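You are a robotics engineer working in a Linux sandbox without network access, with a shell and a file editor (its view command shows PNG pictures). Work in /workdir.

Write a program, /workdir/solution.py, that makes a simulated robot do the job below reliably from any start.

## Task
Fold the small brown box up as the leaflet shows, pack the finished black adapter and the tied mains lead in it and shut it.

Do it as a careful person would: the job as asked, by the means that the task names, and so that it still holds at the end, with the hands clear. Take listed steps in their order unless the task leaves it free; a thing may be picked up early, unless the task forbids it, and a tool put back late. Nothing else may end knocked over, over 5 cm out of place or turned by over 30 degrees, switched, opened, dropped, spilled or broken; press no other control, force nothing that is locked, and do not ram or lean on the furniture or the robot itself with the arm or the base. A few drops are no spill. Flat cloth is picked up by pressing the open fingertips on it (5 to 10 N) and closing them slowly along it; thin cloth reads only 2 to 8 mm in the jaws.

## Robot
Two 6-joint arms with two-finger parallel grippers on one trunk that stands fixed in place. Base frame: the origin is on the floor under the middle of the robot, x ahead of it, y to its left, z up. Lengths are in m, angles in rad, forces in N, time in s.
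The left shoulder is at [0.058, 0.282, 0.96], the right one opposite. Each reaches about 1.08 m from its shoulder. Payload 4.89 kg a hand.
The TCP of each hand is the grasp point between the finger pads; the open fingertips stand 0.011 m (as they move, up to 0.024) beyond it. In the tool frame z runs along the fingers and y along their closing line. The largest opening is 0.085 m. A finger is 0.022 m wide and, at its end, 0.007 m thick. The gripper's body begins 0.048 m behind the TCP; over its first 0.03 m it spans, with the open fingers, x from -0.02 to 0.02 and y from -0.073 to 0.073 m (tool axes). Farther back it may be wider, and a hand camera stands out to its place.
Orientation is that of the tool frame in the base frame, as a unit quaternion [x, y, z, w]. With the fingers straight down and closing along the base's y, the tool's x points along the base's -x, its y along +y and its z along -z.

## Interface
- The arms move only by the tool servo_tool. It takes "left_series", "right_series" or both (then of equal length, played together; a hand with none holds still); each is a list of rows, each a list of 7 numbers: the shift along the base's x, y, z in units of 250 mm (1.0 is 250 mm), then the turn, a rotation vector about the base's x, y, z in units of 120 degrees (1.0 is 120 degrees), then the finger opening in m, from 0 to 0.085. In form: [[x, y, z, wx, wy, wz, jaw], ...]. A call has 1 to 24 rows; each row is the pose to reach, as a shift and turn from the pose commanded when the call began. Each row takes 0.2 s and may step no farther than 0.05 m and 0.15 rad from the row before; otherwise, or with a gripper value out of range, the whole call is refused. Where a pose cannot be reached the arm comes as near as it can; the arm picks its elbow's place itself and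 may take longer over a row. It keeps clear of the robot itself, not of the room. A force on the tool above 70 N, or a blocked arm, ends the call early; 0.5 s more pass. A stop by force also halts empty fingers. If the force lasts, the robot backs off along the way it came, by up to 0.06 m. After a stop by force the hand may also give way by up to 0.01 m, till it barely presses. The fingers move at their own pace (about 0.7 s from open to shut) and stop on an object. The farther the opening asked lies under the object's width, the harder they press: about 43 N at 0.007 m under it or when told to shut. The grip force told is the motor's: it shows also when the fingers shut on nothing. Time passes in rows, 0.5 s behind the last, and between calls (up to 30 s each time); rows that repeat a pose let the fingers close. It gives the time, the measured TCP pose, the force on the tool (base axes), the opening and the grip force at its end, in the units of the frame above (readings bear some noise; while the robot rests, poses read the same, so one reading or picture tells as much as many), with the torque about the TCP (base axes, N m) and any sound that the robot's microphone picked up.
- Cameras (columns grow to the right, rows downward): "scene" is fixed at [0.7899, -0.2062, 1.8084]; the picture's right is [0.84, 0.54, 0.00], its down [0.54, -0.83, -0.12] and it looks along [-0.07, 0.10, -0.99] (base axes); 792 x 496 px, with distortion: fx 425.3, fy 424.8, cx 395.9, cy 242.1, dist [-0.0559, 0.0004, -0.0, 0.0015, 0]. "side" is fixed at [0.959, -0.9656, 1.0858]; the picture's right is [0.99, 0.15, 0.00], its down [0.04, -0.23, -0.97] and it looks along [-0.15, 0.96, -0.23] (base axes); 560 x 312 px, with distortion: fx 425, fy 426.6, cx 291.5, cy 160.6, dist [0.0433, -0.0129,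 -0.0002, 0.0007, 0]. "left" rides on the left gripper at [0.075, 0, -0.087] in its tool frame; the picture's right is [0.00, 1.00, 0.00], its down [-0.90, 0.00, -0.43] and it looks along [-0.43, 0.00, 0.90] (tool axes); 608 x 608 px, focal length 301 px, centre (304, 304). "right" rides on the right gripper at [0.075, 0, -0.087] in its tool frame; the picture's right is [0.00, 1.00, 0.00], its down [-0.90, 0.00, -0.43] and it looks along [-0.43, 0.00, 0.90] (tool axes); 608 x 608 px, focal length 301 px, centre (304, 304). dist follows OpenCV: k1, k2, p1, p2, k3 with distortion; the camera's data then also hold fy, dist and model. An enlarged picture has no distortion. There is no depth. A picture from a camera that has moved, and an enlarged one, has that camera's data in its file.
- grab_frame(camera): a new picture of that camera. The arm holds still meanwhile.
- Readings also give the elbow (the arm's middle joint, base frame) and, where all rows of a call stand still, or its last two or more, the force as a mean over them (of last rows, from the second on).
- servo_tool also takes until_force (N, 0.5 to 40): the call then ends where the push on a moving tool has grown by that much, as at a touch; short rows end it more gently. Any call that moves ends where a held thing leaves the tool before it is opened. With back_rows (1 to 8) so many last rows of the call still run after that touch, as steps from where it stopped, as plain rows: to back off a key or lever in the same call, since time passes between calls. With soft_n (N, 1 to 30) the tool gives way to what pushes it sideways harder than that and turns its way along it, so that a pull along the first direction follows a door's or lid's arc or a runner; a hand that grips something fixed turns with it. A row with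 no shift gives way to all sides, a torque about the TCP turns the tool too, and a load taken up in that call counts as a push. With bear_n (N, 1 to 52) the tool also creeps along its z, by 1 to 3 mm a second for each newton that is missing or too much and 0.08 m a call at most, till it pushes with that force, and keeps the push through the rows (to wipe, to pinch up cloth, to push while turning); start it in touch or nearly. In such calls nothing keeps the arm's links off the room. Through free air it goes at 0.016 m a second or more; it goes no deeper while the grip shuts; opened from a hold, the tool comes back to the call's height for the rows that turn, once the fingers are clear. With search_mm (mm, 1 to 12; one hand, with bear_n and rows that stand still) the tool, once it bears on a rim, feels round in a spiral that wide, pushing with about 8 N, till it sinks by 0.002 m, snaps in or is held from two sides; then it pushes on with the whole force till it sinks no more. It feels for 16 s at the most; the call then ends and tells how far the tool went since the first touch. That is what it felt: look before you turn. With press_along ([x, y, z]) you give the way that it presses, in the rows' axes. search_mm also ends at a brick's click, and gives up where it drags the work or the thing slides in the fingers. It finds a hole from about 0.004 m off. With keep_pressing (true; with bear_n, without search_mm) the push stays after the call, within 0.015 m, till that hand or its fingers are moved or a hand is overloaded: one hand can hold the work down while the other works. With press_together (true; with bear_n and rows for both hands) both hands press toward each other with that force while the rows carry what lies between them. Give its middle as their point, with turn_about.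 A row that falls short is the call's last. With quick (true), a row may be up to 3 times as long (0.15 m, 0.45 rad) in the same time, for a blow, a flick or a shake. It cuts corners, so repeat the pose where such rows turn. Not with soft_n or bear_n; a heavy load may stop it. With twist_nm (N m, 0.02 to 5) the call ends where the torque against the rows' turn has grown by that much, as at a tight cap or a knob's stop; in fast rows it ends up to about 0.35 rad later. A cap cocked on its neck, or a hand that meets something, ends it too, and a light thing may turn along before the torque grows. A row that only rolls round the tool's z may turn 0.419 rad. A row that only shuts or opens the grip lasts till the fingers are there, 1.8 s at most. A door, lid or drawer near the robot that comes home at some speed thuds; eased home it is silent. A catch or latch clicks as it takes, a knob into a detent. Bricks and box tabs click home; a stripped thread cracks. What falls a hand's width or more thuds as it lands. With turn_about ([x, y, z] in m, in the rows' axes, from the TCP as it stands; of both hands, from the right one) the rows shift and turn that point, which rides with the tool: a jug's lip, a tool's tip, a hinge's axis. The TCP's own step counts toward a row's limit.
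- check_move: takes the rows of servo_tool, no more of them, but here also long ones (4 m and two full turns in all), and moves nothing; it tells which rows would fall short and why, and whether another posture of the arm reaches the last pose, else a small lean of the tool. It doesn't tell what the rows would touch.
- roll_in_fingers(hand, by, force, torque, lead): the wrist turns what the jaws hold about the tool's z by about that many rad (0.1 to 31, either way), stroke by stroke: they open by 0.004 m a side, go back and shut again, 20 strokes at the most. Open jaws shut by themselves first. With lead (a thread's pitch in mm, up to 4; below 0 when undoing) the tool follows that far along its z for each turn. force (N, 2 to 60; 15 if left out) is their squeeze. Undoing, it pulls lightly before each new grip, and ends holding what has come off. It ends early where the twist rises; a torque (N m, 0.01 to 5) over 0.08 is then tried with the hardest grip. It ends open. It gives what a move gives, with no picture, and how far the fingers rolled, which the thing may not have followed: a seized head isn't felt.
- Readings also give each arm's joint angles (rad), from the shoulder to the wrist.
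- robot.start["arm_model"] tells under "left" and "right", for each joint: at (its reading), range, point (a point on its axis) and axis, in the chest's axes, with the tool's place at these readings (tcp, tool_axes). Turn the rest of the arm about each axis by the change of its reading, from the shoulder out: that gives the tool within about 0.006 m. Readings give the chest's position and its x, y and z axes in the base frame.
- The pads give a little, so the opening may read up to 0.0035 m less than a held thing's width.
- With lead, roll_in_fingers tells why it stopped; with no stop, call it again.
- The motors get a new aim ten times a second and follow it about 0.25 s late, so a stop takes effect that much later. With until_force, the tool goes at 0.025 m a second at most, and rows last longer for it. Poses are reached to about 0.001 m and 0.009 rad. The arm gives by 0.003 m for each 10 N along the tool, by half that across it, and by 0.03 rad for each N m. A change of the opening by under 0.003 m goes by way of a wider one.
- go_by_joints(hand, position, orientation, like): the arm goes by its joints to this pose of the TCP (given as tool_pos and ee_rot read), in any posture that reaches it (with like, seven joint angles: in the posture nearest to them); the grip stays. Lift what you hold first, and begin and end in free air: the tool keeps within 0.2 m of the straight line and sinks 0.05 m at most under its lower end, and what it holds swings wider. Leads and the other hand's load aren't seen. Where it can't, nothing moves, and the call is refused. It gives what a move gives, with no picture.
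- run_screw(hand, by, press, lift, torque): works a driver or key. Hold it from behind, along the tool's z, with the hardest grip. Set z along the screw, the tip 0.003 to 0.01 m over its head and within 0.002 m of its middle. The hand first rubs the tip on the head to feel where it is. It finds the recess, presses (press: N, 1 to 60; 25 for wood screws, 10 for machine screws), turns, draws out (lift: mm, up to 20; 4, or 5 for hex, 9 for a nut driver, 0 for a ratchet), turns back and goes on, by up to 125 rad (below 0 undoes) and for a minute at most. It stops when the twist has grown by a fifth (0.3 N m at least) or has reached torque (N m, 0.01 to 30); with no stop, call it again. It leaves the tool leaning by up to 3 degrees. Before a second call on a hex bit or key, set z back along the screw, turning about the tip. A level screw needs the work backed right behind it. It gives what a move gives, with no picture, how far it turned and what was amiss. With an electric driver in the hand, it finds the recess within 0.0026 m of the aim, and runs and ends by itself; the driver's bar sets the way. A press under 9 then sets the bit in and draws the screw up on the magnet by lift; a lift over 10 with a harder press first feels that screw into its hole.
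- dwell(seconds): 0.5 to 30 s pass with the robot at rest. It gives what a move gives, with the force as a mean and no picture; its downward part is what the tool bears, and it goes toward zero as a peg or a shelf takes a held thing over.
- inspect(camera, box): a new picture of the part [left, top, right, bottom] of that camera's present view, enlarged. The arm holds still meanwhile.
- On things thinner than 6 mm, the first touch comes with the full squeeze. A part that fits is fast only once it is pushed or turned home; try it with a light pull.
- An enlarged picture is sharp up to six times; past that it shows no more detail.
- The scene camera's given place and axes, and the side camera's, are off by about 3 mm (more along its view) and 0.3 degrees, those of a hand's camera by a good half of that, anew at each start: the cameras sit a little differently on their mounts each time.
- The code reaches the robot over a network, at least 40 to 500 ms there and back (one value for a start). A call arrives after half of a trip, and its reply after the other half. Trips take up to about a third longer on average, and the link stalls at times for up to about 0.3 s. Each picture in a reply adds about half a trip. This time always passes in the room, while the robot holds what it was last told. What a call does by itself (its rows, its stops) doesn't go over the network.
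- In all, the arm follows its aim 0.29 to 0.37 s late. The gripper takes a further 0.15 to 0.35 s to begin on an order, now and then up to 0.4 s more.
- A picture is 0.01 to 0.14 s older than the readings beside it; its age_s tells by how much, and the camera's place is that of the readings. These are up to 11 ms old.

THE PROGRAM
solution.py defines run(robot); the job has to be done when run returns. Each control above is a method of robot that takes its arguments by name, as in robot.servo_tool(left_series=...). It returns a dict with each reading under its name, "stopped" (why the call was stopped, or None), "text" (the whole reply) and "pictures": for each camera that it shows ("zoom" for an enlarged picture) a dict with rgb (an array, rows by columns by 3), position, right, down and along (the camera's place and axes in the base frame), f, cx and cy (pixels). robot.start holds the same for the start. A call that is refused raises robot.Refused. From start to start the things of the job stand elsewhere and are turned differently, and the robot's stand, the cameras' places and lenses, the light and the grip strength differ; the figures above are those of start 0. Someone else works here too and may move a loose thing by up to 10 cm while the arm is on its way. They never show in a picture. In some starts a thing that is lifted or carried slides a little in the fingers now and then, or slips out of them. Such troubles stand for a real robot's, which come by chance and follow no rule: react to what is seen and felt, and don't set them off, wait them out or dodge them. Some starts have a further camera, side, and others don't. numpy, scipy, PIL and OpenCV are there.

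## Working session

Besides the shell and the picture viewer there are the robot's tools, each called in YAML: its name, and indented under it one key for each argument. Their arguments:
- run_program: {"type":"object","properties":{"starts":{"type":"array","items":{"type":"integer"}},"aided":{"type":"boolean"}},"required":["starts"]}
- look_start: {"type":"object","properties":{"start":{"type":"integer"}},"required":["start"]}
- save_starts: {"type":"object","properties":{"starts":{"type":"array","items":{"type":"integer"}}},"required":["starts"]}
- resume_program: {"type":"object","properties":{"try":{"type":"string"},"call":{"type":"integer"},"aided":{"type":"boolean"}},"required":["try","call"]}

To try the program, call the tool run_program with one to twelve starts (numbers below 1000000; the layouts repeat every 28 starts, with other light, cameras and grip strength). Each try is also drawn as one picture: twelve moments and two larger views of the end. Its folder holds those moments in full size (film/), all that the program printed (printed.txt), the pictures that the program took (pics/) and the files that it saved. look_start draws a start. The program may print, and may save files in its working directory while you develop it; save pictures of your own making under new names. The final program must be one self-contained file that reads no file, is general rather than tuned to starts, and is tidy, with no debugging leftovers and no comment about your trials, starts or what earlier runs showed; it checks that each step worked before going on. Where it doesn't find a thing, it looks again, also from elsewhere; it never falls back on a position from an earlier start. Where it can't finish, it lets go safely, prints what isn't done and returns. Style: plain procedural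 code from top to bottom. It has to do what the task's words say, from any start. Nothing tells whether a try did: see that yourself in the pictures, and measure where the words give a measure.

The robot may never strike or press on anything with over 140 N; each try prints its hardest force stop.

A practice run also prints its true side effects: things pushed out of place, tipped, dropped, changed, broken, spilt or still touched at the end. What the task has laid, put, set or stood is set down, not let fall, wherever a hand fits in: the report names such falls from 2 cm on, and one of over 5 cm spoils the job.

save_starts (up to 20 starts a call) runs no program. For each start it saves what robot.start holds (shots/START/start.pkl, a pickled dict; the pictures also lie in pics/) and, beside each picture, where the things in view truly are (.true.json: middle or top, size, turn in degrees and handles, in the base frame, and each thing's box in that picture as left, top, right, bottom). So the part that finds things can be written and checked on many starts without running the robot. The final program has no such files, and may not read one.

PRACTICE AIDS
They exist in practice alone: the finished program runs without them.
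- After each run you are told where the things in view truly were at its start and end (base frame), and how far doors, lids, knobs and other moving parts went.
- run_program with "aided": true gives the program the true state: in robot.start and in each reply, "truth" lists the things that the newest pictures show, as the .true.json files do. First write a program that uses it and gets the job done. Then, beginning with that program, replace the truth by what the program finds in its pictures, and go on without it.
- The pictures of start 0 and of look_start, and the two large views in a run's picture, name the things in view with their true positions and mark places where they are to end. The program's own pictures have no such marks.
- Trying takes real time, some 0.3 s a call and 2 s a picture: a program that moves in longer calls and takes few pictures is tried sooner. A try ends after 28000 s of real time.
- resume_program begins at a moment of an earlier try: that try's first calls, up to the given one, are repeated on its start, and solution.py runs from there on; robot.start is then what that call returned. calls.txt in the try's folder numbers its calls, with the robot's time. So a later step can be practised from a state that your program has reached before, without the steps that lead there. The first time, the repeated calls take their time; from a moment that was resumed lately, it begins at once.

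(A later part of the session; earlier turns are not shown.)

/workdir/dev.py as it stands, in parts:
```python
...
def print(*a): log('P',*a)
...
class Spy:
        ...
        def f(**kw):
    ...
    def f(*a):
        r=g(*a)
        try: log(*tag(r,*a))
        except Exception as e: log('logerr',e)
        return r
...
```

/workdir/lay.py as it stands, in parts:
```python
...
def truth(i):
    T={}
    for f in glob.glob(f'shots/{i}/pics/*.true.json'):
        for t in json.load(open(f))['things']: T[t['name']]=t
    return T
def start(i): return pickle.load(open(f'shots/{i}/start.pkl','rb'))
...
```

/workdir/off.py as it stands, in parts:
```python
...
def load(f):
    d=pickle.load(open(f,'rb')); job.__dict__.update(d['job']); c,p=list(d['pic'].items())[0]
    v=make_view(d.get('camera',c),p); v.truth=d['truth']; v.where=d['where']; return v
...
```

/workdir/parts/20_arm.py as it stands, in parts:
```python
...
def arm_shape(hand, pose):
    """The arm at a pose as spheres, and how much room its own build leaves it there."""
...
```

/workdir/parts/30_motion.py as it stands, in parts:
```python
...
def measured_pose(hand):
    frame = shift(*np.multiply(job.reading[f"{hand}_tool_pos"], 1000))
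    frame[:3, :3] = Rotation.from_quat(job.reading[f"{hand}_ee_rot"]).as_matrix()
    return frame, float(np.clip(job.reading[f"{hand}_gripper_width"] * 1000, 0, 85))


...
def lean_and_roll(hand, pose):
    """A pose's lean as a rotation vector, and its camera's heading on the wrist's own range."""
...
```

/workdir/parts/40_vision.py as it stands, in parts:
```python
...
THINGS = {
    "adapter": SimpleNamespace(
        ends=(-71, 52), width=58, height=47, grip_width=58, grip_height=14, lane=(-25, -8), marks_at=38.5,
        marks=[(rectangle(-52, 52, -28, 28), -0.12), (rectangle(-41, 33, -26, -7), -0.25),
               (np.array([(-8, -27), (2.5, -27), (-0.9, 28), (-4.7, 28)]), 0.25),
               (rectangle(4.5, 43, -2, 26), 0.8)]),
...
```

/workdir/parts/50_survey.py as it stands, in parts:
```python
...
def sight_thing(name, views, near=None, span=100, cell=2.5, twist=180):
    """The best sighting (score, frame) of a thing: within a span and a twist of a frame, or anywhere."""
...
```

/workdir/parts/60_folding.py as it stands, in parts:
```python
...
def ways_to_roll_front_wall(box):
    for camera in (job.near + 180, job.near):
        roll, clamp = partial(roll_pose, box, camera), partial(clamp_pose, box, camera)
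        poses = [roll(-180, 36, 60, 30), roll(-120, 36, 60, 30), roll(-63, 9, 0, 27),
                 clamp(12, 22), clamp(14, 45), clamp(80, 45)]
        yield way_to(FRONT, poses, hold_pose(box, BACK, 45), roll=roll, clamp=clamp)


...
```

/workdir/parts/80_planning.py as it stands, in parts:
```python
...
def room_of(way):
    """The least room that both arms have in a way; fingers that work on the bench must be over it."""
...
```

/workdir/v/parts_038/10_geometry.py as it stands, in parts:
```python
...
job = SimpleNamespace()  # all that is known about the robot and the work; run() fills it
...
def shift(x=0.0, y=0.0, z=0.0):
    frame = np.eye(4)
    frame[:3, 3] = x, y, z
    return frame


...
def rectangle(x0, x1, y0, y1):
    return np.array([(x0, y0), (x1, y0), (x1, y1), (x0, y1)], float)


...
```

```bash
cd /workdir && cat parts/80_planning.py parts/90_run.py; cat dev.py drop.py b.sh sm.sh
```

```text
# ---------------------------------------------------------------- making room for a step

ENOUGH_ROOM, AMPLE_ROOM = 3.0, 25.0


def room_of(way):
    """The least room that both arms have in a way; fingers that work on the bench must be over it."""
    rooms = [room_for(way.hand, way.poses, way.hold)]
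    if way.hold:
        rooms.append(room_for(OTHER[way.hand], [way.hold, raised(way.hold, 85)]))
        (start, _, _), (held, _, _) = carry(np.linalg.inv(job.bench), [tip_of(way.poses[0]), tip_of(way.hold)])
        rooms += [start + 8, held - 40]
    return min(rooms)


def choose(ways, wanted=0.0):
    way, room = first_with_room(ways, room_of, max(wanted, AMPLE_ROOM))
    if room < -5:
        raise Setback("the arms have no room for it")
    return way


def has_room(step, box, spare=0.0):
    return any(room_of(way) >= step.room + spare for way in step.ways(box))


def pinch_pose(box, side, camera, jaw):
    """The fingers astride the middle of a raised side wall."""
    wall = box @ PANELS[side][1] @ turn("y", 90 - job.angles[side])
    return hand_pose(wall, (0, 0, 32), camera, jaw=jaw)


def slide_path(goal):
    """The box's frames on its way to a goal, drawn back from the leaflet where it would swing too near."""
    middle = shift(y=BLANK_MIDDLE)
    wanted = min(room_at_back(box_shape(job.box)), 10)
    path = []
    for share in np.linspace(0, 1, 9):
        box = between(job.box @ middle, goal @ middle, share) @ np.linalg.inv(middle)
        path.append(shift(*job.leaflet[:3, 0] * min(room_at_back(box_shape(box)) - wanted, 0)) @ box)
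    return path


def ways_to_slide(path):
    sides = [side for side in ("left side", "right side") if job.angles.get(side, 0) > 70]
    for side, hand, camera in product(sides, HANDS, (90, 270)):
        yield SimpleNamespace(hand=hand, poses=[pinch_pose(box, side, camera, 0) for box in path], hold=None)


def can_slide(path):
    return any(room_of(way) > ENOUGH_ROOM for way in ways_to_slide(path[::4]))


def swept_by(path):
    return np.vstack([box_shape(box) for box in path])


def best_place(steps):
    """The place on the bench at which the most of the coming steps can be done, or None."""
    spots = sorted(product((160, 170, 185, 200, 220), range(-150, 181, 30), range(-36, 37, 12)),
                   key=lambda spot: np.linalg.norm(np.subtract(spot, (170, 0, 0)) * (2, 1, 4)))
    best, most = None, 0
    for spare, (x, y, yaw) in product((9, 3), spots):
        if most == len(steps) or (best is not None and spare < 9):
            break
        box = job.bench @ placed(x, y, yaw + job.near + 180) @ shift(y=-BLANK_MIDDLE)
        if room_at_back(box_shape(box)) < 15 or not has_room(steps[most], box, spare):
            continue
        count = next((number for number, step in enumerate(steps) if not has_room(step, box, spare)), len(steps))
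        if count > most and can_slide(slide_path(box)):
            best, most = box, count
    return best


def slide_box(path):
    """Pinch a side wall and slide the box along a path."""
    way = choose(ways_to_slide(path))
    hand, start = way.hand, with_jaw(way.poses[0], 26)
    travel({hand: start, OTHER[hand]: resting_pose(OTHER[hand], way.poses)})
    if lower_until_touch(hand, start, 5, 0) > 5:
        raise Setback("a finger came down on the side wall")
    set_jaw(hand, 0)
    move(hand, *way.poses, step=15)
    set_jaw(hand, 26)
    move(hand, raised(job.aim[hand], 60))
    job.box = path[-1]


def space_for(steps, box):
    """What the box and the hands take up near the bench during some steps, as spheres."""
    spheres = [box_shape(box), lifted(carry(box, [(0, 0, 0), (0, 177, 0)]), 40)]
    for step in steps:
        way = first_with_room(step.ways(box), room_of, AMPLE_ROOM)[0]
        if way.hold:
            spheres += [arm_shape(way.hand, pose)[0] for pose in way.poses] + [arm_shape(OTHER[way.hand], way.hold)[0]]
    spheres = np.vstack(spheres)
    return spheres[spheres[:, 2] - spheres[:, 3] < job.bench[2, 3] + 80]


def parking_places(name, needed, needed_later):
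    """Free places for a thing on the bench: those that stay free first, and then the nearest."""
    others = [thing_shape(other, frame) for other, frame in job.things.items() if other != name]
    taken, places = np.vstack([needed, *others]), []
    for x, y, yaw in product(range(60, 361, 25), range(-400, 401, 25), range(0, 360, 45)):
        place = job.bench @ placed(x, y, yaw)
        shape = thing_shape(name, place)
        depths, asides, _ = carry(np.linalg.inv(job.bench), shape[:, :3]).T
        if min(gap_between(shape, taken), room_at_back(shape) - 10, depths.min() - 15,
               BENCH_LENGTH / 2 - 10 - abs(asides).max()) > 25:
            *offset, twist = within(job.things[name], place)
            cramped = max(25 - gap_between(shape, needed_later), 0)
            places.append((30 * cramped + np.hypot(*offset) + abs(twist), place))
    return [place for _, place in sorted(places, key=lambda pair: pair[0])]


def clear_space(needed, needed_later):
    """Put the loose things aside that lie in a space; tells whether any did."""
    in_the_way = [name for name, frame in job.things.items()
                  if name not in job.packed and gap_between(thing_shape(name, frame), needed) < 10]
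    for name in in_the_way:
        take_to(name, parking_places(name, needed, needed_later))
    return bool(in_the_way)


def is_hemmed_in(name, box):
    """Whether a hand would meet the box on its way down to a thing."""
    spheres = [arm_shape(way.hand, raised(way.poses[1], height))[0]
               for way in ways_to_carry(name, [box]) for height in (0, 30, 60)]
    return gap_between(np.vstack(spheres), box_shape(box)) < -5


def part_from_box(step):
    """Slide the box away from the thing that a step packs; if that doesn't part them, put the thing aside."""
    name = step.packs
    outside = np.vstack([thing_shape(other, frame) for other, frame in job.things.items() if not is_over_floor(frame)])
    least_gap = min(gap_between(box_shape(job.box), outside) - 3, 10)
    for x, y in sorted(product((0, -30, 30), range(-150, 151, 30)), key=np.linalg.norm):
        path = slide_path(job.box @ shift(x, y))
        if (not is_hemmed_in(name, path[-2]) and gap_between(swept_by(path), outside) > least_gap
                and has_room(step, path[-1]) and can_slide(path)):
            slide_box(path)
            survey(["back wall"])
            break
    if name in job.things and is_hemmed_in(name, job.box):
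        around = box_shape(job.box) + (0, 0, 0, 50)
        take_to(name, parking_places(name, around, around))
        survey(["back wall"])


def make_room(steps):
    """Move the box if the arms can't do the next step where it is, and clear the space for that step."""
    name = steps[0].packs
    if name:
        draw_within_reach(name)
        if not is_over_floor(job.things[name]) and is_hemmed_in(name, job.box):
            part_from_box(steps[0])
    if not has_room(steps[0], job.box) and any(ways_to_slide([job.box])):
        goal = best_place(steps)
        if goal is not None:
            if clear_space(swept_by(slide_path(goal)), space_for(steps, goal)):
                survey()
            slide_box(slide_path(goal))
            survey()
    if steps[0].folds and clear_space(space_for(steps[:1], job.box), space_for(steps, job.box)):
        survey()


# ---------------------------------------------------------------- the job

TRIES = 4


def new_step(title, ways, action, folds=None, packs=None):
    """A step; folds gives for some panels the angle expected afterward, and the least and most allowed."""
    return SimpleNamespace(title=title, ways=ways, action=action, folds=folds or {}, packs=packs, room=ENOUGH_ROOM)


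def list_steps():
    steps = [new_step(f"fold up the {side} side", partial(ways_to_fold, f"{side} side"),
                      partial(fold_up, f"{side} side", 163),
                      {f"{side} side": (96, 84, 115), f"{side} front ear": (-30, -70, 30),
                       f"{side} back ear": (-30, -70, 30)}) for side in HANDS]
    steps += [new_step(f"turn in the {side} {name} ear", partial(ways_to_turn_ear, -LEFTWARD[side], end), turn_ear,
                       {f"{side} side": (92, 80, 115), f"{side} {name} ear": (90, 70, 120)})
              for name, end in (("front", FRONT), ("back", BACK)) for side in HANDS]
    steps += [new_step("raise the front wall", ways_to_raise_front_wall, raise_front_wall,
                       {"front wall": (49, 35, 75), "inner wall": (5, -20, 50)}),
              new_step("roll the front wall over the ears", ways_to_roll_front_wall, roll_front_wall,
                       {"front wall": (90, 80, 100), "wall top": (90, 0, 180), "inner wall": (90, 0, 180)}),
              new_step("raise the back wall", ways_to_raise_back_wall, raise_back_wall,
                       {"back wall": (33, 15, 70), "lid": (5, -20, 40), "flap": (15, -20, 70)}),
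              new_step("lay the lid back", ways_to_lay_lid_back, lay_lid_back,
                       {"back wall": (3, -10, 12), "lid": (2, -15, 20)})]
    steps += [new_step(f"fold up the {panel}", partial(ways_to_fold, panel), partial(fold_up, panel, farthest),
                       {panel: (rest, rest - 10, rest + 20)})
              for panel, farthest, rest in (("left wing", 155, 93), ("right wing", 155, 93), ("flap", 125, 73))]
    steps += [new_step("stand the lid up", ways_to_stand_lid_up, stand_lid_up, {"back wall": (35, 18, 70)})]
    steps += [new_step(f"pack the {name}", partial(ways_to_pack, name), partial(pack, name), packs=name)
              for name in THINGS]
    steps += [new_step("shut the lid", ways_to_shut, shut_lid,
                       {"back wall": (90, 80, 100), "lid": (92, 84, 105), "flap": (95, 0, 180)})]
    return steps


def carry_out(steps):
    """Do the first of the steps that are left, look whether it worked, and try again if it didn't."""
    step = steps[0]
    for _ in range(TRIES):
        way = None
        try:
            make_room(steps)
            way = choose(step.ways(job.box), step.room)
            step.action(way)
        except Setback as trouble:
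            print(f"Trouble as I tried to {step.title}: {trouble}")
            if way and isinstance(trouble, ShortOfAim):
                step.room = max(step.room, room_of(way) + 5)
            let_go()
            survey(step.folds)
            continue
        job.angles.update({panel: expected for panel, (expected, _, _) in step.folds.items()})
        survey(step.folds)
        folds_hold = all(least <= job.angles[panel] <= most for panel, (_, least, most) in step.folds.items())
        if folds_hold and (step.packs is None or step.packs in job.packed):
            return
    raise Setback(f"could not {step.title}")


def begin(robot):
    """Learn where the robot, the bench and the work are."""
    start = robot.start
    job.robot, job.reading, job.clicked, job.load = robot, start, False, None
    job.angles, job.things, job.packed, job.bench = {}, {}, set(), shift(z=USUAL_BENCH_HEIGHT)
    job.mount_error = {camera: np.eye(4) for camera in ("scene", *HANDS)}
    job.shoulder = {hand: np.add(start["arm_model"][hand]["point"][0], start["chest position"]) * 1000
                    for hand in HANDS}
    job.aim = {hand: measured_pose(hand) for hand in HANDS}
    find_workplace()
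    lid_at_left = abs(within(job.bench, job.box)[2]) < 90
    job.hand_at = dict(zip((BACK, FRONT), HANDS if lid_at_left else HANDS[::-1]))
    job.near = 180 if lid_at_left else 0  # the heading toward the robot in the box frame
    feel_bench_height()
    calibrate_hand_cameras()
    survey()



def run(robot):
    steps = list_steps()
    try:
        begin(robot)
        steps[:2] = sorted(steps[:2], key=lambda step: -max(map(room_of, step.ways(job.box))))
        while steps:
            carry_out(steps)
            steps.pop(0)
        print("The box is folded, packed and shut.")
    except (Setback, robot.Refused) as trouble:
        print(f"Stopped: {trouble}. Not done: {', '.join(step.title for step in steps)}.")
        with suppress(Setback, robot.Refused):
            let_go()

import pickle,traceback,builtins,time
np.set_printoptions(precision=1,suppress=True,linewidth=200)
def log(*a):
    with open('log.txt','a') as f: f.write(' '.join(('%.2f'%x if isinstance(x,float) else str(x)) for x in a)+'\n')
def print(*a): log('P',*a)
AB={'left side':'LS','right side':'RS','left front ear':'LF','right front ear':'RF','left back ear':'LB','right back ear':'RB','front wall':'FW','wall top':'WT','inner wall':'IW','back wall':'BW','lid':'LID','left lid wing':'LW','right lid wing':'RW','lid flap':'FL'}
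TR={}; OA={}
def upd(r):
    for t in r.get('truth',[]): TR[t['name'].replace('small brown box ','')]=t
def dangs():
    o=[]
    for n,a in AB.items():
        if n in TR and abs(TR[n]['now']-OA.get(a,0))>=1: OA[a]=TR[n]['now']; o.append('%s=%.0f'%(a,OA[a]))
    return ' '.join(o)
class Spy:
    def __init__(s,r): s.r=r; s.start=r.start; s.Refused=r.Refused; s.n=0; upd(r.start)
    def __getattr__(s,k):
        def f(**kw):
            r=getattr(s.r,k)(**kw); s.n+=1; upd(r)
            st=[x for x in traceback.extract_stack()[:-1] if x.name not in('follow','move','<lambda>','look','wait','<listcomp>','carry_out','run')][-2:]
            where='>'.join(x.name for x in st)
            if k in('grab_frame','inspect'):
                pickle.dump(dict(pic={c:{a:b for a,b in p.items()} for c,p in r['pictures'].items()},job={a:b for a,b in job.__dict__.items() if a!='robot'},truth=dict(TR),where=where),open('p%03d.pkl'%s.n,'wb'))
                log('   .',s.n,where,'pic',kw['camera'],dangs())
            elif k!='check_move':
                ex=' | '.join(l for l in r['text'].split('\n') if not l.startswith(('t:','left_','right_','chest','left joints','right joints','stops so')))[:170]
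                o=''
                if 'as much as was asked' in ex and 'heard' not in r['text'] and 'leant' not in r['text']: ex=''; o='TOUCH'
                for h in HANDS:
                    if h+'_series' in kw and hasattr(job,'box'):
                        old=job.reading; job.reading=r; I=np.linalg.inv(job.box)
                        o+=' %s %s F%s j%.1f'%(h[0],carry(I,tip_of(measured_pose(h))),I[:3,:3]@force_on(h),measured_pose(h)[1]); job.reading=old
                log('   !' if ex else '   .',s.n,'%.0f'%r['t'],where,re.sub(r' +',' ',o),dangs(),ex)
            return r
        return f
def true_thing(T,n):
    t=T['finished black adapter' if n=='adapter' else 'tied mains lead']
    return placed(t['centre'][0]*1000,t['centre'][1]*1000,t['yaw']+90*(n=='adapter'),740)@shift(10.7 if n=='adapter' else 8)
def true_box(T):
    M={'lid':(0,176.7),'lid flap':(0,259.2),'inner wall':(0,-150.2),'front wall':(0,-90),'back wall':(0,90.3)}
    A=[(0,0)];B=[T['small brown box']['centre'][:2]]
    for n,p in {'left side':(-86,0),'right side':(86,0),'back wall':(0,62.2),'front wall':(0,-62.2)}.items():
        if n in T: A.append(p);B.append(T[n]['pivot'][:2])
    for n,p in M.items():
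        if n in T and T[n]['centre'][2]<0.743 and abs(T[n]['now'])<2: A.append(p);B.append(T[n]['centre'][:2])
    za=np.array(A)@[1,1j];zb=np.array(B)@[1000,1000j]
    a=np.angle(((zb-zb.mean())*np.conj(za-za.mean())).sum()); o=zb.mean()-za.mean()*np.exp(1j*a)
    return placed(o.real,o.imag,np.degrees(a),740)

def short(p): return AB.get(p.replace('wing','lid wing').replace('flap','lid flap'),p)
_lb=locate_box
def locate_box(views,panels=()):
    ok=_lb(views,panels)
    if 'small brown box' in TR:
        e=np.array(within(true_box(TR),job.box)); true={a:TR[n]['now'] for n,a in AB.items() if n in TR}
        log('S','' if ok else 'NOTSEEN','%.2f'%fit_box(views,job.box,job.angles)[0],re.sub(' +',' ',str(e)),*['%s=%.0f(%.0f)'%(short(p),true.get(short(p),-999),job.angles.get(p,0)) for p in list(PANELS)[1:] if p in panels or abs(true.get(short(p),0)-job.angles.get(p,0))>9])
    else: log('S','' if ok else 'NOTSEEN',*['%s(%.0f)'%(short(p),job.angles.get(p,0)) for p in panels])
    return ok
def wrapped(n,tag):
    g=globals()[n]
    def f(*a):
        r=g(*a)
        try: log(*tag(r,*a))
        except Exception as e: log('logerr',e)
        return r
    globals()[n]=f
def terr(n): return np.array(within(true_thing(TR,n),job.things[n])).round() if TR and n in job.things else ''
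wrapped('look_closely',lambda r,n,*a:('C',n,r,terr(n)))
wrapped('slide_box',lambda r,p:('B slid to',np.array(within(job.bench,job.box@shift(y=52))).round()))
wrapped('take_to',lambda r,n,p:('T',n,np.array(within(job.box,job.things[n])).round()))
wrapped('carry_out',lambda r,s:('D %.0f'%job.reading['t'],s[0].title))
_run=run
def run(robot):
    try: _run(Spy(robot))
    except Exception: log('TB',' | '.join(l.strip() for l in traceback.format_exc().split('\n')[-9:] if not l.strip().startswith(('~','^')))[::-1][:600][::-1])
RESUME=None
def resume(blob,k):
    import base64
    global begin,list_steps
    _ls=list_steps
    def begin(robot):
        job.__dict__.update(pickle.loads(base64.b64decode(blob))); job.robot=robot; job.reading={**job.reading,**{a:b for a,b in robot.start.items() if a.startswith(('left_','right_'))}}
        log('RESUMED',[np.round(miss_of(h),1) for h in HANDS],dangs())
    def list_steps():
        s=_ls(); i=[x.title for x in s].index(k); nop=lambda:SimpleNamespace(title='nop',ways=s[0].ways)
        return [nop(),nop()]+s[i:] if i>=2 else s
    _co=globals()['carry_out']
    globals()['carry_out']=lambda s: None if s[0].title=='nop' else _co(s)
_sd=set_down; DROPPED=set()
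def set_down(hand,put):
    name=job.load
    if name in DROPPED or not is_over_floor(put[0]): return _sd(hand,put)
    DROPPED.add(name); rng=np.random.default_rng(int(abs(job.leaflet[0,3])*1000)+len(name))
    y=rng.uniform(-125,-15) if name=='adapter' else rng.uniform(0,230); x=rng.uniform(-0.35,0.35)*abs(y); yaw=rng.uniform(-0.2,0.2)*abs(y)
    fr=job.box@shift(x,y)@np.linalg.inv(job.box)@put[0]@turn('z',yaw)
    travel({hand:(fr,0)}); log('DROP',name,carry(np.linalg.inv(job.box),tip_of(job.aim[hand])).round(),round(yaw))
    job.load=None; set_jaw(hand,85); move(hand,raised(job.aim[hand],30)); set_jaw(hand,0)
    t=TR['finished black adapter' if name=='adapter' else 'tied mains lead']
    log('DROP->',carry(np.linalg.inv(job.box),np.array(t['centre'])*1000).round(),'yaw',round(wrap(t['yaw']+90*(name=='adapter')-heading(job.box[:,0]))),'tilt',t.get('tilt'),t.get('foot_top_z'))
    raise Setback('dropped on purpose')
#!/bin/bash
# dev build: parts 1-8 + given run + spy
cat parts/[1-8]*.py ${1:--} dev.py > solution.py; python3 -m py_compile solution.py
#!/bin/bash
# summary of runs NNN
date +%T
for d in /workdir/runs/$1*; do echo "== $(basename $d)"; python3 - $d/log.txt ${2:-170} <<'P'
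import sys,re
W=int(sys.argv[2]); o=''
for l in open(sys.argv[1]).read().split('\n'):
    if l.startswith('   .') or not l or ('left the tool' in l and re.search('turn_ear|roll_front|stand_lid',l)): continue
    if l.startswith('S'):
        m=re.match(r'S (NOTSEEN)? ([\d.]+) \[(.*?)\](.*)',l)
        if m:
            e=max(abs(float(x)) for x in m[3].split()); fs=re.findall(r'(\w+)=(-?\d+)\((-?\d+)\)',m[4])
            t=(' NOTSEEN' if m[1] else '')+(' a%s'%m[2] if float(m[2])<0.85 else '')+(' e%.1f'%e if e>1.2 and o else '')
            t+=''.join(' %s=%s(%s)'%f if abs(int(f[1])-int(f[2]))>7 else ' %s%s'%f[:2] if k==0 else '' for k,f in enumerate(fs)); o+=t or '.'
        else: o+=' '+' '.join(l.split()[1:2])
    elif l.startswith('D '): o+=';'
    elif l.startswith('   !') and 'click' in l: o+=' <%s>'%l.split('heard: ')[1]
    elif l.startswith('C'): o+=' C'+l[2]+('-' if 'False' in l else '+')+re.sub(r'\.| (?= )|(?<=\[) +','',l[l.find('['):] if '[' in l else '')
    elif l[0] in 'TB' and l[1]==' ': o+=' '+re.sub(r'\.| (?= )|(?<=\[) +','',l)
    elif l.startswith(('  File','    ','Traceback')): pass
    else: o+='\n'+(l if l.startswith('TB') else l[:W])+'\n'
print(o.replace('\n\n','\n').rstrip())
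P
done
```

```bash
cd /workdir && tail -22 runs/041_start14/log.txt | cut -c1-330; ls runs/041_start14; tail -8 runs/041_start14/calls.txt | cut -c1-500
```

```text
   . 116 326 raise_front_wall>scoop  r [ 0.8 -172.1 36. ] F[-1.9 -5. 3.4] j0.0 WT=15 IW=31 
   . 117 328 raise_front_wall>scoop  r [ 0.4 -191.9 0.7] F[-0.3 -0.7 0.3] j0.0 WT=1 IW=11 
   . 118 331 raise_front_wall>scoop  r [ 1.1 -156.5 28.5] F[-0.2 -0.9 0. ] j0.0 FW=12 WT=10 IW=23 
   . 119 334 f>raise_front_wall  r [ 0.5 -66.1 73. ] F[-0.1 -0.5 1.2] j0.0 FW=88 WT=6 IW=17 
   . 120 340 f>raise_front_wall   
   . 121 341 f>raise_front_wall  r [ -0.1 -193.9 36.3] F[ 0.5 -0.5 -0.4] j0.0 FW=48 WT=2 IW=12 
   . 122 345 look_from>travel  l [ 51.1 271.3 329.8] F[-1.2 -1.2 1.3] j85.0 r [ 56. -168.1 330.3] F[-0.7 -0.1 -0.5] j84.4  
   . 123 survey>look_from pic left 
   . 124 survey>look_from pic right 
S  0.97 [-0.3 -0.1 -0.2] FW=48(54) IW=12(2)
D 345 raise the front wall
   . 125 353 take_places>travel  l [ 4.2 62.9 86.9] F[-0.3 -0.3 0.2] j0.2 r [ 4.7 -172.3 125. ] F[-0.2 0.6 -0.5] j30.3  
   . 126 354 take_places>travel  l [ 1. 45. 86.9] F[-0.2 0.1 -0.6] j0.2 r [ 0.2 -172.2 125.9] F[-0.1 -0.7 0.5] j30.3  
   . 127 360 take_places>lower_until_touch TOUCH l [ 0.3 44.4 4.2] F[0.9 0.1 2.5] j0.2  
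   . 128 361 roll_front_wall>take_places  l [ 0.1 44.4 3.5] F[-3.4 -2.8 18.8] j0.2  
   . 129 362 f>roll_front_wall  r [ -0. -173.2 48.9] F[-1. -0.3 0.1] j30.3  
   . 130 365 f>roll_front_wall  r [ -0.4 -56.3 61.8] F[-0.6 -4.2 1.5] j30.7 RF=90 FW=90 WT=16 IW=25 BW=1 
   ! 131 366 f>roll_front_wall  r [ -0.4 -56.8 61.2] F[ 0.4 -3.1 1.2] j31.0 WT=14 BW=0 right hand out of reach, approached as far as the arm can: row 1 (row 1: joint 6 at its end (1 is at the shoulder); short by 0.004 m and 0.087 rad)
P Stopped: row 1 steps farther than a row can; nothing moved. Not done: roll the front wall over the ears, raise the back wall, lay the lid back, fold up the left wing, fold up the right wing, fold up the flap, stand the lid up, pack the adapter, pack the lead, shut the lid.
   . 133 368 let_go>draw_back  l [-0.5 89.8 49.3] F[-0.5 0.2 0.6] j0.2 RF=89 FW=65 WT=4 IW=13 
   . 134 370 let_go>set_jaw  r [ -0.5 -57.1 61. ] F[-0.2 -0. -1.1] j41.1 FW=64 BW=1 
   . 136 372 let_go>draw_back  r [ -0.4 -117.7 97.3] F[ 0.6 0.1 -0.6] j41.1 FW=50 IW=12 BW=0 
calls.txt
film
film.png
log.txt
p001.pkl
p002.pkl
p003.pkl
p007.pkl
p008.pkl
p010.pkl
p011.pkl
p013.pkl
p014.pkl
p016.pkl
p017.pkl
p031.pkl
p032.pkl
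p040.pkl
p041.pkl
p056.pkl
p057.pkl
p069.pkl
p070.pkl
p082.pkl
p083.pkl
p095.pkl
p096.pkl
p108.pkl
p109.pkl
p123.pkl
p124.pkl
pics
printed.txt
solution.py
129 361.8 s servo_tool
130 364.6 s servo_tool
131 365.6 s servo_tool
132 365.9 s check_move
133 367.7 s servo_tool
134 369.6 s servo_tool
135 369.8 s check_move
136 371.6 s servo_tool
```

```bash
cd /workdir && grep -n "roll_front\|Trouble" runs/041_start0/log.txt | cut -c1-230 | head -30; grep -n " 26[0-9] " runs/041_start0/log.txt | cut -c1-330
```

```text
134:   . 118 328 roll_front_wall>take_places  r [-0.4 44.6 3.7] F[-0.5 -4.3 14.3] j0.0  
135:   . 119 329 f>roll_front_wall  l [ -0.5 -172.4 49.7] F[ 0.7 -0.6 0.1] j29.3  
136:   . 120 331 f>roll_front_wall  l [ 0.4 -56.8 61.5] F[ 0.8 -4.4 1.7] j30.0 LF=90 RF=90 FW=90 WT=17 IW=24 BW=2 
137:   . 121 337 f>roll_front_wall  l [ 0.6 -49.7 9.1] F[-0.4 0.4 1.1] j26.4 WT=102 IW=54 BW=0 
138:   . 122 339 f>roll_front_wall  l [ 0. -59.1 10.6] F[0.5 2.3 3.8] j6.5 WT=74 IW=106 
139:   . 123 343 f>roll_front_wall  l [ 20.6 -59.3 16.5] F[-4.3 -0.1 0.2] j7.5 WT=76 IW=104 BW=2 
140:   . 124 346 f>roll_front_wall  l [ 20.8 -59.3 13.1] F[-2. -6.4 18.6] j7.5 WT=87 IW=94 BW=0 
141:   . 125 348 f>roll_front_wall  l [ 22. -61.4 80.6] F[ 0.4 0.3 -0.4] j22.4 FW=90 IW=92 
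142:P Trouble as I tried to roll the front wall over the ears: the tabs did not click into the floor
165:   . 147 399 roll_front_wall>take_places  r [ 0.5 45.6 3.6] F[ 4.3 -1.8 16.5] j0.0  
166:   . 148 400 f>roll_front_wall  l [ 0.6 -173.6 49.9] F[-0.1 0. -0.2] j29.6  
167:   . 149 402 f>roll_front_wall  l [ 1.1 -55.5 62.9] F[0.5 0.9 0.3] j29.6  
168:   . 150 407 f>roll_front_wall  l [ -0.2 -49.5 9.9] F[ 0.6 -0.4 0.1] j26.5  
169:   . 151 410 f>roll_front_wall  l [ -0.4 -59.1 10. ] F[-0.6 4.3 0.5] j6.5 IW=94 
170:   . 152 413 f>roll_front_wall  l [ 19.6 -59.3 17.4] F[-7. 3.7 -1.8] j7.8 BW=3 
171:   ! 153 416 f>roll_front_wall  l [ 19.5 -59.7 12.4] F[-2.3 -6.1 17.4] j7.3 BW=0 heard: click, click
172:   . 154 418 f>roll_front_wall  l [ 21.6 -58.8 82.8] F[ 0.1 -0.5 -0.1] j22.4 IW=92 
303:P Trouble as I tried to pack the adapter: an arm fell short of its aim
321:P Trouble as I tried to pack the adapter: the adapter is no longer where it was
338:P Trouble as I tried to pack the adapter: the adapter is no longer where it was
355:P Trouble as I tried to pack the adapter: the adapter is no longer where it was
105:   . 93 260 f>turn_ear  r [67.9 26.4 32.8] F[ 1. -0.9 0.1] j1.9 RS=87 RB=150 
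295:   . 260 715 pick_up>travel  l [ -2.1 -143.1 330.4] F[-0.5 0.7 0.1] j85.0 r [-28.7 369.1 118.7] F[-0.2 -0.7 0. ] j84.9  
296:   . 261 f>look_closely pic right 
298:   . 262 717 take_to>pick_up  r [-26.3 368.7 74.2] F[ 0.1 -0.4 0.2] j84.9  
299:   . 263 720 pick_up>lower_until_touch  r [-28.1 368.2 24.1] F[ 0.8 0.6 -0.6] j84.9  
300:   . 264 723 take_to>pick_up  r [-27.9 367.9 16.7] F[ 0.3 -1.2 1.6] j59.8  
301:   ! 265 727 set_down>travel  r [-20.6 -22.3 114.9] F[-0.5 -0.6 -2.4] j59.8  right hand out of reach, approached as far as the arm can: row 16 (row 16: the arm would meet the other arm; short by 0.006 m and 0.017 rad)
302:   ! 266 728 set_down>travel  r [-20.6 -21.9 114.9] F[-0.8 0.4 -2.7] j59.8  right hand out of reach, approached as far as the arm can: row 1 (row 1: the arm would meet the other arm; short by 0.045 m and 0.087 rad)
304:   . 267 731 let_go>lower_until_touch TOUCH r [-18.8 -21.5 74.7] F[ 0.1 0.5 -1. ] j59.8  
305:   . 268 733 let_go>set_jaw  r [-18.8 -21.5 78.1] F[0.4 0.8 0.6] j72.3 BW=25 
```

```bash
cd /workdir && cat pm.py off.py rs.py; for s in 13 19 5 8 27 0; do echo $s; grep -A12 "DROP->\|let_go>set_jaw" runs/041_start$s/log.txt | grep pic | head -5 | cut -c1-80; grep "look_closely pic" runs/041_start$s/log.txt | tail -5 | cut -c1-60 | tr '\n' ' '; done
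```

```text
import sys,pickle,cv2,numpy as np
# pm.py run n1 n2 ... -> v/m.png
ims=[]
for a in sys.argv[1:]:
    if not a.isdigit(): run=a; continue
    d=pickle.load(open('runs/%s/p%03d.pkl'%(run,int(a)),'rb')); im=list(d['pic'].values())[0]['rgb'][:,:,::-1]
    im=cv2.resize(im[:460],(456,345),interpolation=cv2.INTER_AREA); im=(255*(im/255)**0.7).astype('u1')
    cv2.putText(im,run[4:]+' '+a,(3,15),0,0.5,(0,255,255),1); ims.append(im)
c=3
while len(ims)%c and len(ims)>c: ims.append(ims[0]*0)
cv2.imwrite('v/m.png',np.vstack([np.hstack(ims[i:i+c]) for i in range(0,len(ims),c)]))
import glob,time,sys,pickle
from lay import truth,start
exec(compile(''.join(open(f).read() for f in sorted(glob.glob(__import__('os').environ.get('PARTS','parts')+'/[1-8]*.py'))),'sol','exec'))
np.set_printoptions(precision=1,suppress=True,linewidth=200)
def setup(i):
    s=start(i); job.reading=s; job.mount_error={c:np.eye(4) for c in('left','right','scene')}
    job.shoulder={h:(np.array(s['arm_model'][h]['point'][0])+s['chest position'])*1000 for h in HANDS}
    return s
def load(f):
    d=pickle.load(open(f,'rb')); job.__dict__.update(d['job']); c,p=list(d['pic'].items())[0]
    v=make_view(d.get('camera',c),p); v.truth=d['truth']; v.where=d['where']; return v
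def true_thing(T,n):
    t=T['finished black adapter' if n=='adapter' else 'tied mains lead']
    return placed(t['centre'][0]*1000,t['centre'][1]*1000,t['yaw']+90*(n=='adapter'),740)@shift(10.7 if n=='adapter' else 8)
def true_box(T):
    M={'lid':(0,176.7),'lid flap':(0,259.2),'inner wall':(0,-150.2),'front wall':(0,-90),'back wall':(0,90.3)}
    A=[(0,0)];B=[T['small brown box']['centre'][:2]]
    for n,p in {'left side':(-86,0),'right side':(86,0),'back wall':(0,62.2),'front wall':(0,-62.2)}.items():
        if n in T: A.append(p);B.append(T[n]['pivot'][:2])
    for n,p in M.items():
        if n in T and T[n]['centre'][2]<0.743 and abs(T[n]['now'])<2: A.append(p);B.append(T[n]['centre'][:2])
    za=np.array(A)@[1,1j];zb=np.array(B)@[1000,1000j]
    a=np.angle(((zb-zb.mean())*np.conj(za-za.mean())).sum()); o=zb.mean()-za.mean()*np.exp(1j*a)
    return placed(o.real,o.imag,np.degrees(a),740)
# rs.py run_dir 'title of next step' : builds solution.py that resumes after the last D before that step; prints call number
import sys,re,pickle,base64,os
d,title=sys.argv[1:3]; L=open(f'runs/{d}/log.txt').read().split('\n')
exec(open('off.py').read()); T=[s.title for s in list_steps()]; title=[t for t in T if title in t][0]; prev=T[T.index(title)-1]
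end=max(i for i,l in enumerate(L) if l.startswith('D ') and (prev in l or (T.index(title)==2 and l.endswith(' side'))))
n=max(int(l.split()[1]) for l in L[:end] if ' pic ' in l)
j=pickle.load(open(f'runs/{d}/p{n:03d}.pkl','rb'))['job']; j['reading']={a:b for a,b in j['reading'].items() if a not in('pictures','truth')}
os.system('./b.sh parts/90_run.py')
open('solution.py','a').write(f'resume({base64.b64encode(pickle.dumps(j))!r},{title!r})\n'); print(d,'spy call',n)
13
   . 251 survey>look_from pic left 
   . 252 survey>look_from pic right 
   . 255 f>look_closely pic right 
   . 289 survey>look_from pic left 
   . 290 survey>look_from pic right 
   . 369 f>look_closely pic right     . 377 f>look_closely pic right     . 384 f>look_closely pic right     . 391 f>look_closely pic right     . 398 f>look_closely pic right  19
   . 269 survey>look_from pic left 
   . 270 survey>look_from pic right 
   . 272 survey>look_from pic left 
   . 273 survey>look_from pic right 
   . 274 f>survey pic scene 
   . 316 f>look_closely pic right     . 336 f>look_closely pic right     . 342 f>look_closely pic right     . 362 f>look_closely pic right     . 368 f>look_closely pic right  5
   . 259 survey>look_from pic left 
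   . 260 survey>look_from pic right 
   . 262 survey>look_from pic left 
   . 263 survey>look_from pic right 
   . 264 f>survey pic scene 
   . 246 f>look_closely pic right     . 278 f>look_closely pic right     . 302 f>look_closely pic right     . 326 f>look_closely pic right     . 350 f>look_closely pic right  8
   . 255 survey>look_from pic left 
   . 256 survey>look_from pic right 
   . 258 f>look_closely pic right 
   . 260 survey>look_from pic left 
   . 261 survey>look_from pic right 
   . 328 f>look_closely pic right     . 334 f>look_closely pic right     . 342 f>look_closely pic right     . 349 f>look_closely pic right     . 356 f>look_closely pic right  27
   . 240 survey>look_from pic left 
   . 241 survey>look_from pic right 
   . 243 survey>look_from pic left 
   . 244 survey>look_from pic right 
   . 245 f>survey pic scene 
   . 259 f>look_closely pic right     . 283 f>look_closely pic right     . 307 f>look_closely pic right     . 329 f>look_closely pic right     . 335 f>look_closely pic right  0
   . 132 survey>look_from pic left 
   . 133 survey>look_from pic right 
   . 272 survey>look_from pic left 
   . 273 survey>look_from pic right 
   . 275 f>look_closely pic left 
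   . 289 f>look_closely pic left     . 295 f>look_closely pic left     . 303 f>look_closely pic left     . 309 f>look_closely pic left     . 317 f>look_closely pic left  
```

```bash
cd /workdir && python3 pm.py 041_start13 252 255 041_start19 270 041_start5 246 260 041_start8 258 041_start27 241 041_start0 272 275
```

```text
(no output)
```

View /workdir/v/m.png

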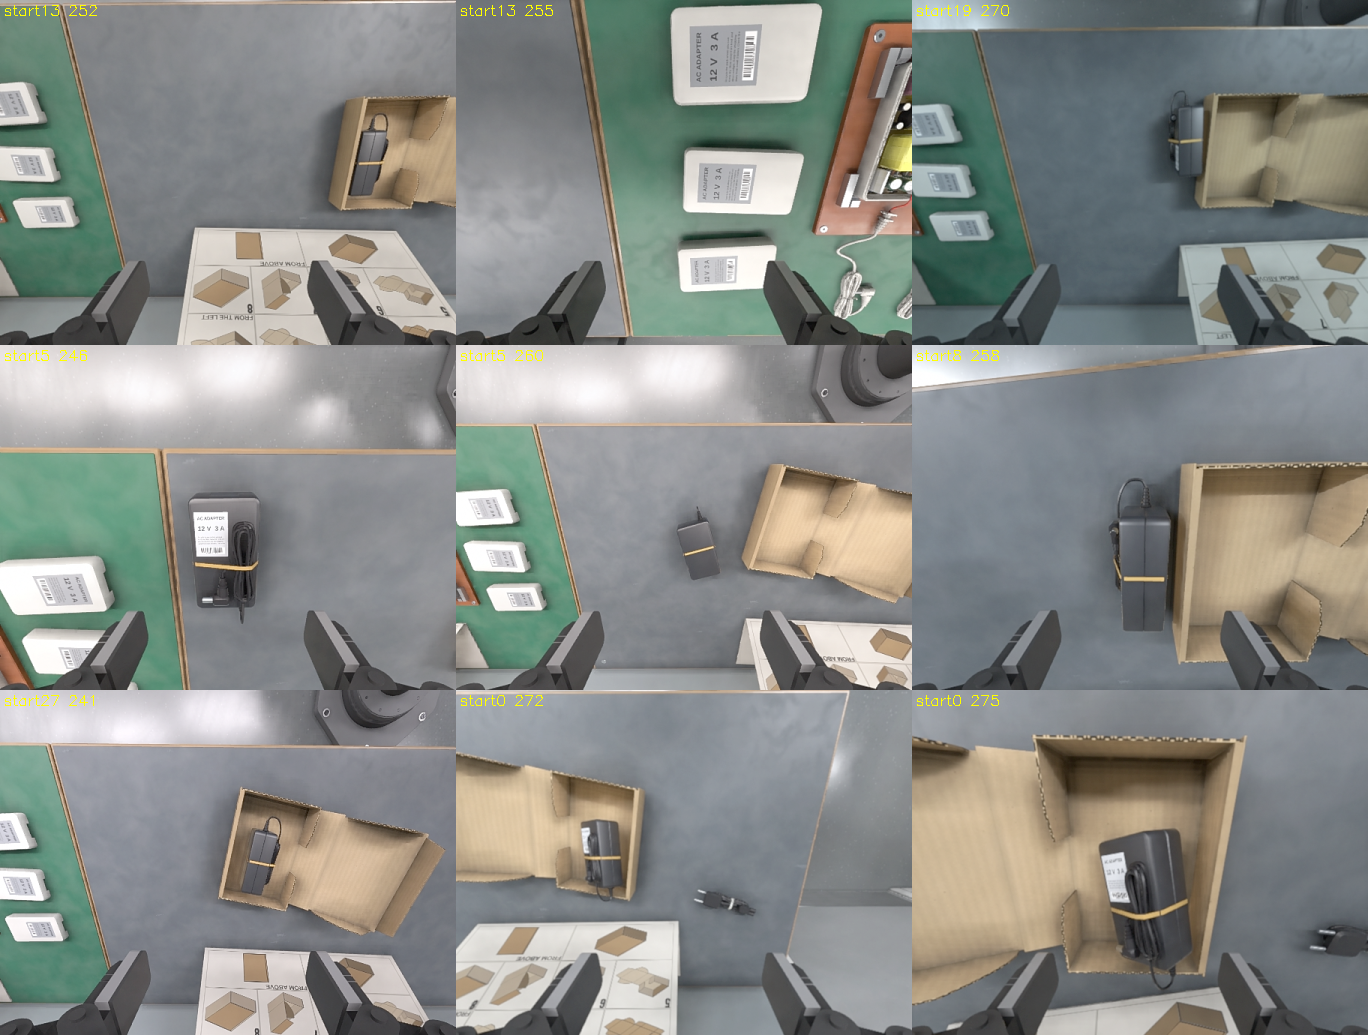

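```bash
cd /workdir && grep -H -B1 "set_down.*left the tool" runs/0[23]*/log.txt | grep -v "^--" | sed 's/runs.//; s/log.txt//' | cut -c1-200; echo; grep -c "^T " runs/03[5678]*/log.txt | awk -F: '{s+=$2} END{print s, NR}'
```

```text
033_start11/-   . 36 76 take_to>pick_up  l [104.8 351.9 6.9] F[ 0.9 -0.1 -0.3] j28.1  
033_start11/:   ! 37 78 set_down>travel  l [181.1 412.3 30.5] F[ 0.5 0.2 -0.4] j0.0  stopped in row 5 (left hand): the held thing left the tool; the commanded pose is now the measured one
033_start16/-   . 22 39 take_to>pick_up  l [ -8.4 302.8 7.3] F[ 0.1 -1.3 0.4] j28.3  
033_start16/:   ! 23 41 set_down>travel  l [-92.1 348.5 32. ] F[ 0.7 -0.7 -0.5] j0.1  stopped in row 8 (left hand): the held thing left the tool; the commanded pose is now the measured one
036_start9/-   . 236 744 take_to>pick_up  r [-39. 408.4 14.5] F[ 0.1 0.1 -0.9] j58.3  
036_start9/:   ! 237 746 set_down>travel  r [-26.1 289.9 158.7] F[-0.2 1.1 0.4] j0.2  stopped in row 10 (right hand): the held thing left the tool; the commanded pose is now the measured one
037_start2/-   . 234 641 take_to>pick_up  r [ 14.6 -267.1 14.9] F[-1.4 0.8 0.8] j58.0  
037_start2/:   ! 235 643 set_down>travel  r [ 11.3 -190. 48.2] F[ 0.1 -1.6 -1.9] j0.1  stopped in row 8 (right hand): the held thing left the tool; the commanded pose is now the measured one
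037_start27/-   . 234 693 take_to>pick_up  r [ 58.7 -169. 14.7] F[-0.9 0.6 0.8] j58.1  
037_start27/:   ! 235 696 set_down>travel  r [ 45.9 -129.8 104.2] F[-0.7 -0.7 -1.3] j0.0  stopped in row 9 (right hand): the held thing left the tool; the commanded pose is now the measured one
038_start2/-   . 257 695 take_to>pick_up  l [ 41.9 360.1 7.2] F[-0.5 1. 0.8] j28.0  
038_start2/:   ! 258 697 set_down>travel  l [ 35.6 299.2 161.2] F[-0.1 0.6 -0.8] j0.0  stopped in row 8 (left hand): the held thing left the tool; the commanded pose is now the measured one
038_start21/-   . 105 300 take_to>pick_up  r [ -40.1 -268.8 15.3] F[ 0.7 0.3 -0.4] j58.4  
038_start21/:   ! 106 302 set_down>travel  r [ -70.2 -308.4 50.1] F[-0.4 0.4 -0.4] j0.0  stopped in row 4 (right hand): the held thing left the tool; the commanded pose is now the measured one
038_start22/-   . 258 732 take_to>pick_up  l [-84.4 406.9 7.9] F[ 0.4 -0.1 0.3] j27.9  
038_start22/:   ! 259 735 set_down>travel  l [-23.2 158.5 180.1] F[-0.9 1.7 1.4] j0.0 FL=74 heard: thud | stopped in row 16 (left hand): the held thing left the tool; the commanded pose is now the mea

77 36
```

```bash
cd /workdir && cat > t17.py <<'E'
exec(open('off.py').read())
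s=start(14); print(s['arm_model']['right']['range'])
v=load('runs/041_start14/p124.pkl')
for w in ways_to_roll_front_wall(job.box):
    print('room',room_of(w))
    for a in ((-180,36,60,30),(-120,36,60,30),(-63,48,60,30),(-63,47,40,30),(-63,44,25,34),(-63,38,12,38),(-63,9,0,27)):
        p=w.roll(*a); print(a, round(arm_shape(w.hand,p)[1]), lean_and_roll(w.hand,p))
    for a in ((12,22),(14,45),(80,45)):
        p=w.clamp(*a); print(a, round(arm_shape(w.hand,p)[1]), lean_and_roll(w.hand,p))
E
python3 t17.py
```

```text
[[-2.96706, 2.96706], [-1.65806, 1.95477], [0.0, 0.0], [0.03491, 2.86234], [-1.15192, 4.76475], [-2.96706, 2.96706], [-3.05433, 3.05433]]
room 33.32901186318867
(-180, 36, 60, 30) 72 [60.  -0.8  0.  -0.7]
(-120, 36, 60, 30) 33 [60.  -0.8  0.  -0.7]
(-63, 48, 60, 30) -9 [60.  -0.8  0.  -0.7]
(-63, 47, 40, 30) -3 [ 40.   -0.5   0.  359.3]
(-63, 44, 25, 34) 18 [ 25.   -0.3   0.  359.3]
(-63, 38, 12, 38) 34 [ 12.   -0.2   0.  359.3]
(-63, 9, 0, 27) 48 [ -0.    0.    0.  359.3]
(12, 22) 52 [ -0.3 -22.    0.  359.3]
(14, 45) 47 [ -0.6 -45.    0.  359.3]
(80, 45) 47 [ -0.6 -45.    0.  359.3]
room 31.949644165818285
(-180, 36, 60, 30) 172 [ 60.   -0.8   0.  179.3]
(-120, 36, 60, 30) 170 [ 60.   -0.8   0.  179.3]
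(-63, 48, 60, 30) 174 [ 60.   -0.8   0.  179.3]
(-63, 47, 40, 30) 188 [ 40.   -0.5   0.  179.3]
(-63, 44, 25, 34) 206 [ 25.   -0.3   0.  179.3]
(-63, 38, 12, 38) 224 [ 12.   -0.2   0.  179.3]
(-63, 9, 0, 27) 236 [  0.   -0.    0.  179.3]
(12, 22) 259 [  0.3  22.    0.  179.3]
(14, 45) 183 [  0.6  45.    0.  179.3]
(80, 45) 174 [  0.6  45.    0.  179.3]
```

```bash
cd /workdir && cat t2.py ed.py; cat > t18.py <<'E'
exec(open('off.py').read())
A=THINGS['adapter']
def M(marks,at): return SimpleNamespace(**{**vars(A),'marks':marks,'marks_at':at})
b=float(sys.argv[1])
THINGS['tipped']=M([(rectangle(-52,52,-20,11),-0.25),(rectangle(-1.9,1.9,-20,20),b)],57)
THINGS['upturned']=M([(rectangle(-52,52,-28,28),-0.25),(rectangle(-1.9,1.9,-28,28),b)],46)
for run,ns in (('13',(252,290,255)),('19',(270,273,316)),('5',(260,263,246,278)),('8',(256,261,258)),('27',(241,244,259)),('0',(272,275,289))):
  for n in ns:
    v=load(f'runs/041_start{run}/p{n:03d}.pkl'); t=v.truth['finished black adapter']; c=np.array(t['centre'])*1000
    o=f"{run} {n} {v.where[-8:]} tilt{t.get('tilt')}"
    for m in ('adapter','tipped','upturned'):
        t0=time.time()
        if 'closely' in v.where:
            near=shift(*measured_pose(v.camera)[0][:2,3],740); s,f=sight_thing(m,[v],near,160,1.5)
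        else: s,f=sight_thing(m,[v])
        o+='  %s %.2f d%.0f'%(m,s,np.linalg.norm(f[:2,3]-c[:2]))
    print(o,'%.1fs'%(time.time()-t0))
E
python3 t18.py 1.0
```

```text
from off import *
B=pickle.load(open('v/bench.pkl','rb'))
def prep(i):
    job.__dict__.update(B[i]); job.packed=set(); job.load=None; job.angles={}
    l=abs(within(job.bench,job.box)[2])<90; job.hand_at=dict(zip((BACK,FRONT),HANDS if l else HANDS[::-1])); job.near=180*l
if __name__=='__main__':
  for i in map(int,sys.argv[1:]):
    prep(i); t=time.time(); steps=list_steps(); r=[max(map(room_of,s.ways(job.box))) for s in steps[:2]]
    if r[1]>r[0]: steps[:2]=steps[1::-1]
    f=lambda b:'(%d %d %d)'%within(job.bench,b)
    o=[str(i),'%d/%d'%tuple(r),f(job.box@shift(y=52))]
    def take_to(name,places):
        w=choose(ways_to_carry(name,places)); job.things[name]=w.put[0]@np.linalg.inv(w.grip[0])@job.things[name]; o.append(name[0].upper()+f(job.things[name]))
    def slide_box(path): choose(ways_to_slide(path)); job.box=path[-1]; o.append('BOX'+f(job.box@shift(y=52)))
    def rake(name,d):
        fr=job.things[name]; u=(job.shoulder[hands_by_nearness(fr)[0]]-fr[:3,3])[:2]; job.things[name]=shift(*u/np.linalg.norm(u)*d)@fr; o.append('rake%d'%d)
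    import off; off.part_from_box=lambda s:o.append("HEMMED"); off.rake_nearer=rake; off.take_to=take_to; off.slide_box=slide_box; off.survey=lambda *a,**k:0
    try:
      while steps:
        make_room(steps); w,r=first_with_room(steps[0].ways(job.box),room_of,25); o.append('%s%d'%(w.hand[0],min(r,25)) if r<12 else w.hand[0])
        job.angles.update({p:e[0] for p,e in steps.pop(0).folds.items()})
    except Setback as e: o.append('FAIL '+str(e))
    print(*o,'%.0fs'%(time.time()-t),flush=True)
def sub(f,*pairs):
    import glob
    f=glob.glob('parts/'+f+'*')[0]; s=open(f).read()
    for a,b in pairs:
        if isinstance(a,tuple):
            i=s.index(a[0]); j=s.index(a[1],i+1) if a[1] else len(s); s=s[:i]+b+s[j:]
        else:
            assert a in s,a
            s=s.replace(a,b)
    open(f,'w').write(s)
13 252 ook_from tilt90  adapter 0.35 d545  tipped 0.49 d9  upturned 0.42 d237 0.6s
13 290 ook_from tilt90  adapter 0.35 d545  tipped 0.52 d10  upturned 0.43 d237 0.5s
13 255 _closely tilt90  adapter 0.37 d588  tipped 0.51 d501  upturned 0.54 d496 0.6s
19 270 ook_from tilt90  adapter 0.39 d385  tipped 0.47 d13  upturned 0.44 d318 0.6s
19 273 ook_from tilt90  adapter 0.38 d388  tipped 0.46 d15  upturned 0.44 d307 0.6s
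19 316 _closely tilt90  adapter 0.35 d43  tipped 0.48 d8  upturned 0.42 d166 0.8s
5 260 ook_from tilt180  adapter 0.33 d347  tipped 0.53 d8  upturned 0.51 d8 0.6s
5 263 ook_from tilt180  adapter 0.34 d340  tipped 0.50 d6  upturned 0.49 d9 0.6s
5 246 _closely tilt0  adapter 0.59 d9  tipped 0.46 d13  upturned 0.45 d9 0.7s
5 278 _closely tilt180  adapter 0.23 d44  tipped 0.55 d7  upturned 0.59 d8 0.6s
8 256 ook_from tilt90  adapter 0.36 d22  tipped 0.41 d486  upturned 0.46 d238 0.9s
8 261 ook_from tilt90  adapter 0.38 d523  tipped 0.41 d531  upturned 0.37 d30 0.6s
8 258 _closely tilt90  adapter 0.28 d41  tipped 0.49 d10  upturned 0.38 d15 1.0s
27 241 ook_from tilt90  adapter 0.36 d419  tipped 0.51 d8  upturned 0.44 d11 0.6s
27 244 ook_from tilt90  adapter 0.34 d418  tipped 0.51 d8  upturned 0.46 d280 0.5s
27 259 _closely tilt90  adapter 0.22 d32  tipped 0.56 d9  upturned 0.45 d14 0.7s
0 272 ook_from tilt44  adapter 0.39 d35  tipped 0.46 d18  upturned 0.53 d8 0.5s
0 275 _closely tilt44  adapter 0.27 d24  tipped 0.41 d11  upturned 0.40 d37 0.7s
0 289 _closely tilt44  adapter 0.28 d23  tipped 0.43 d12  upturned 0.40 d36 0.7s
```

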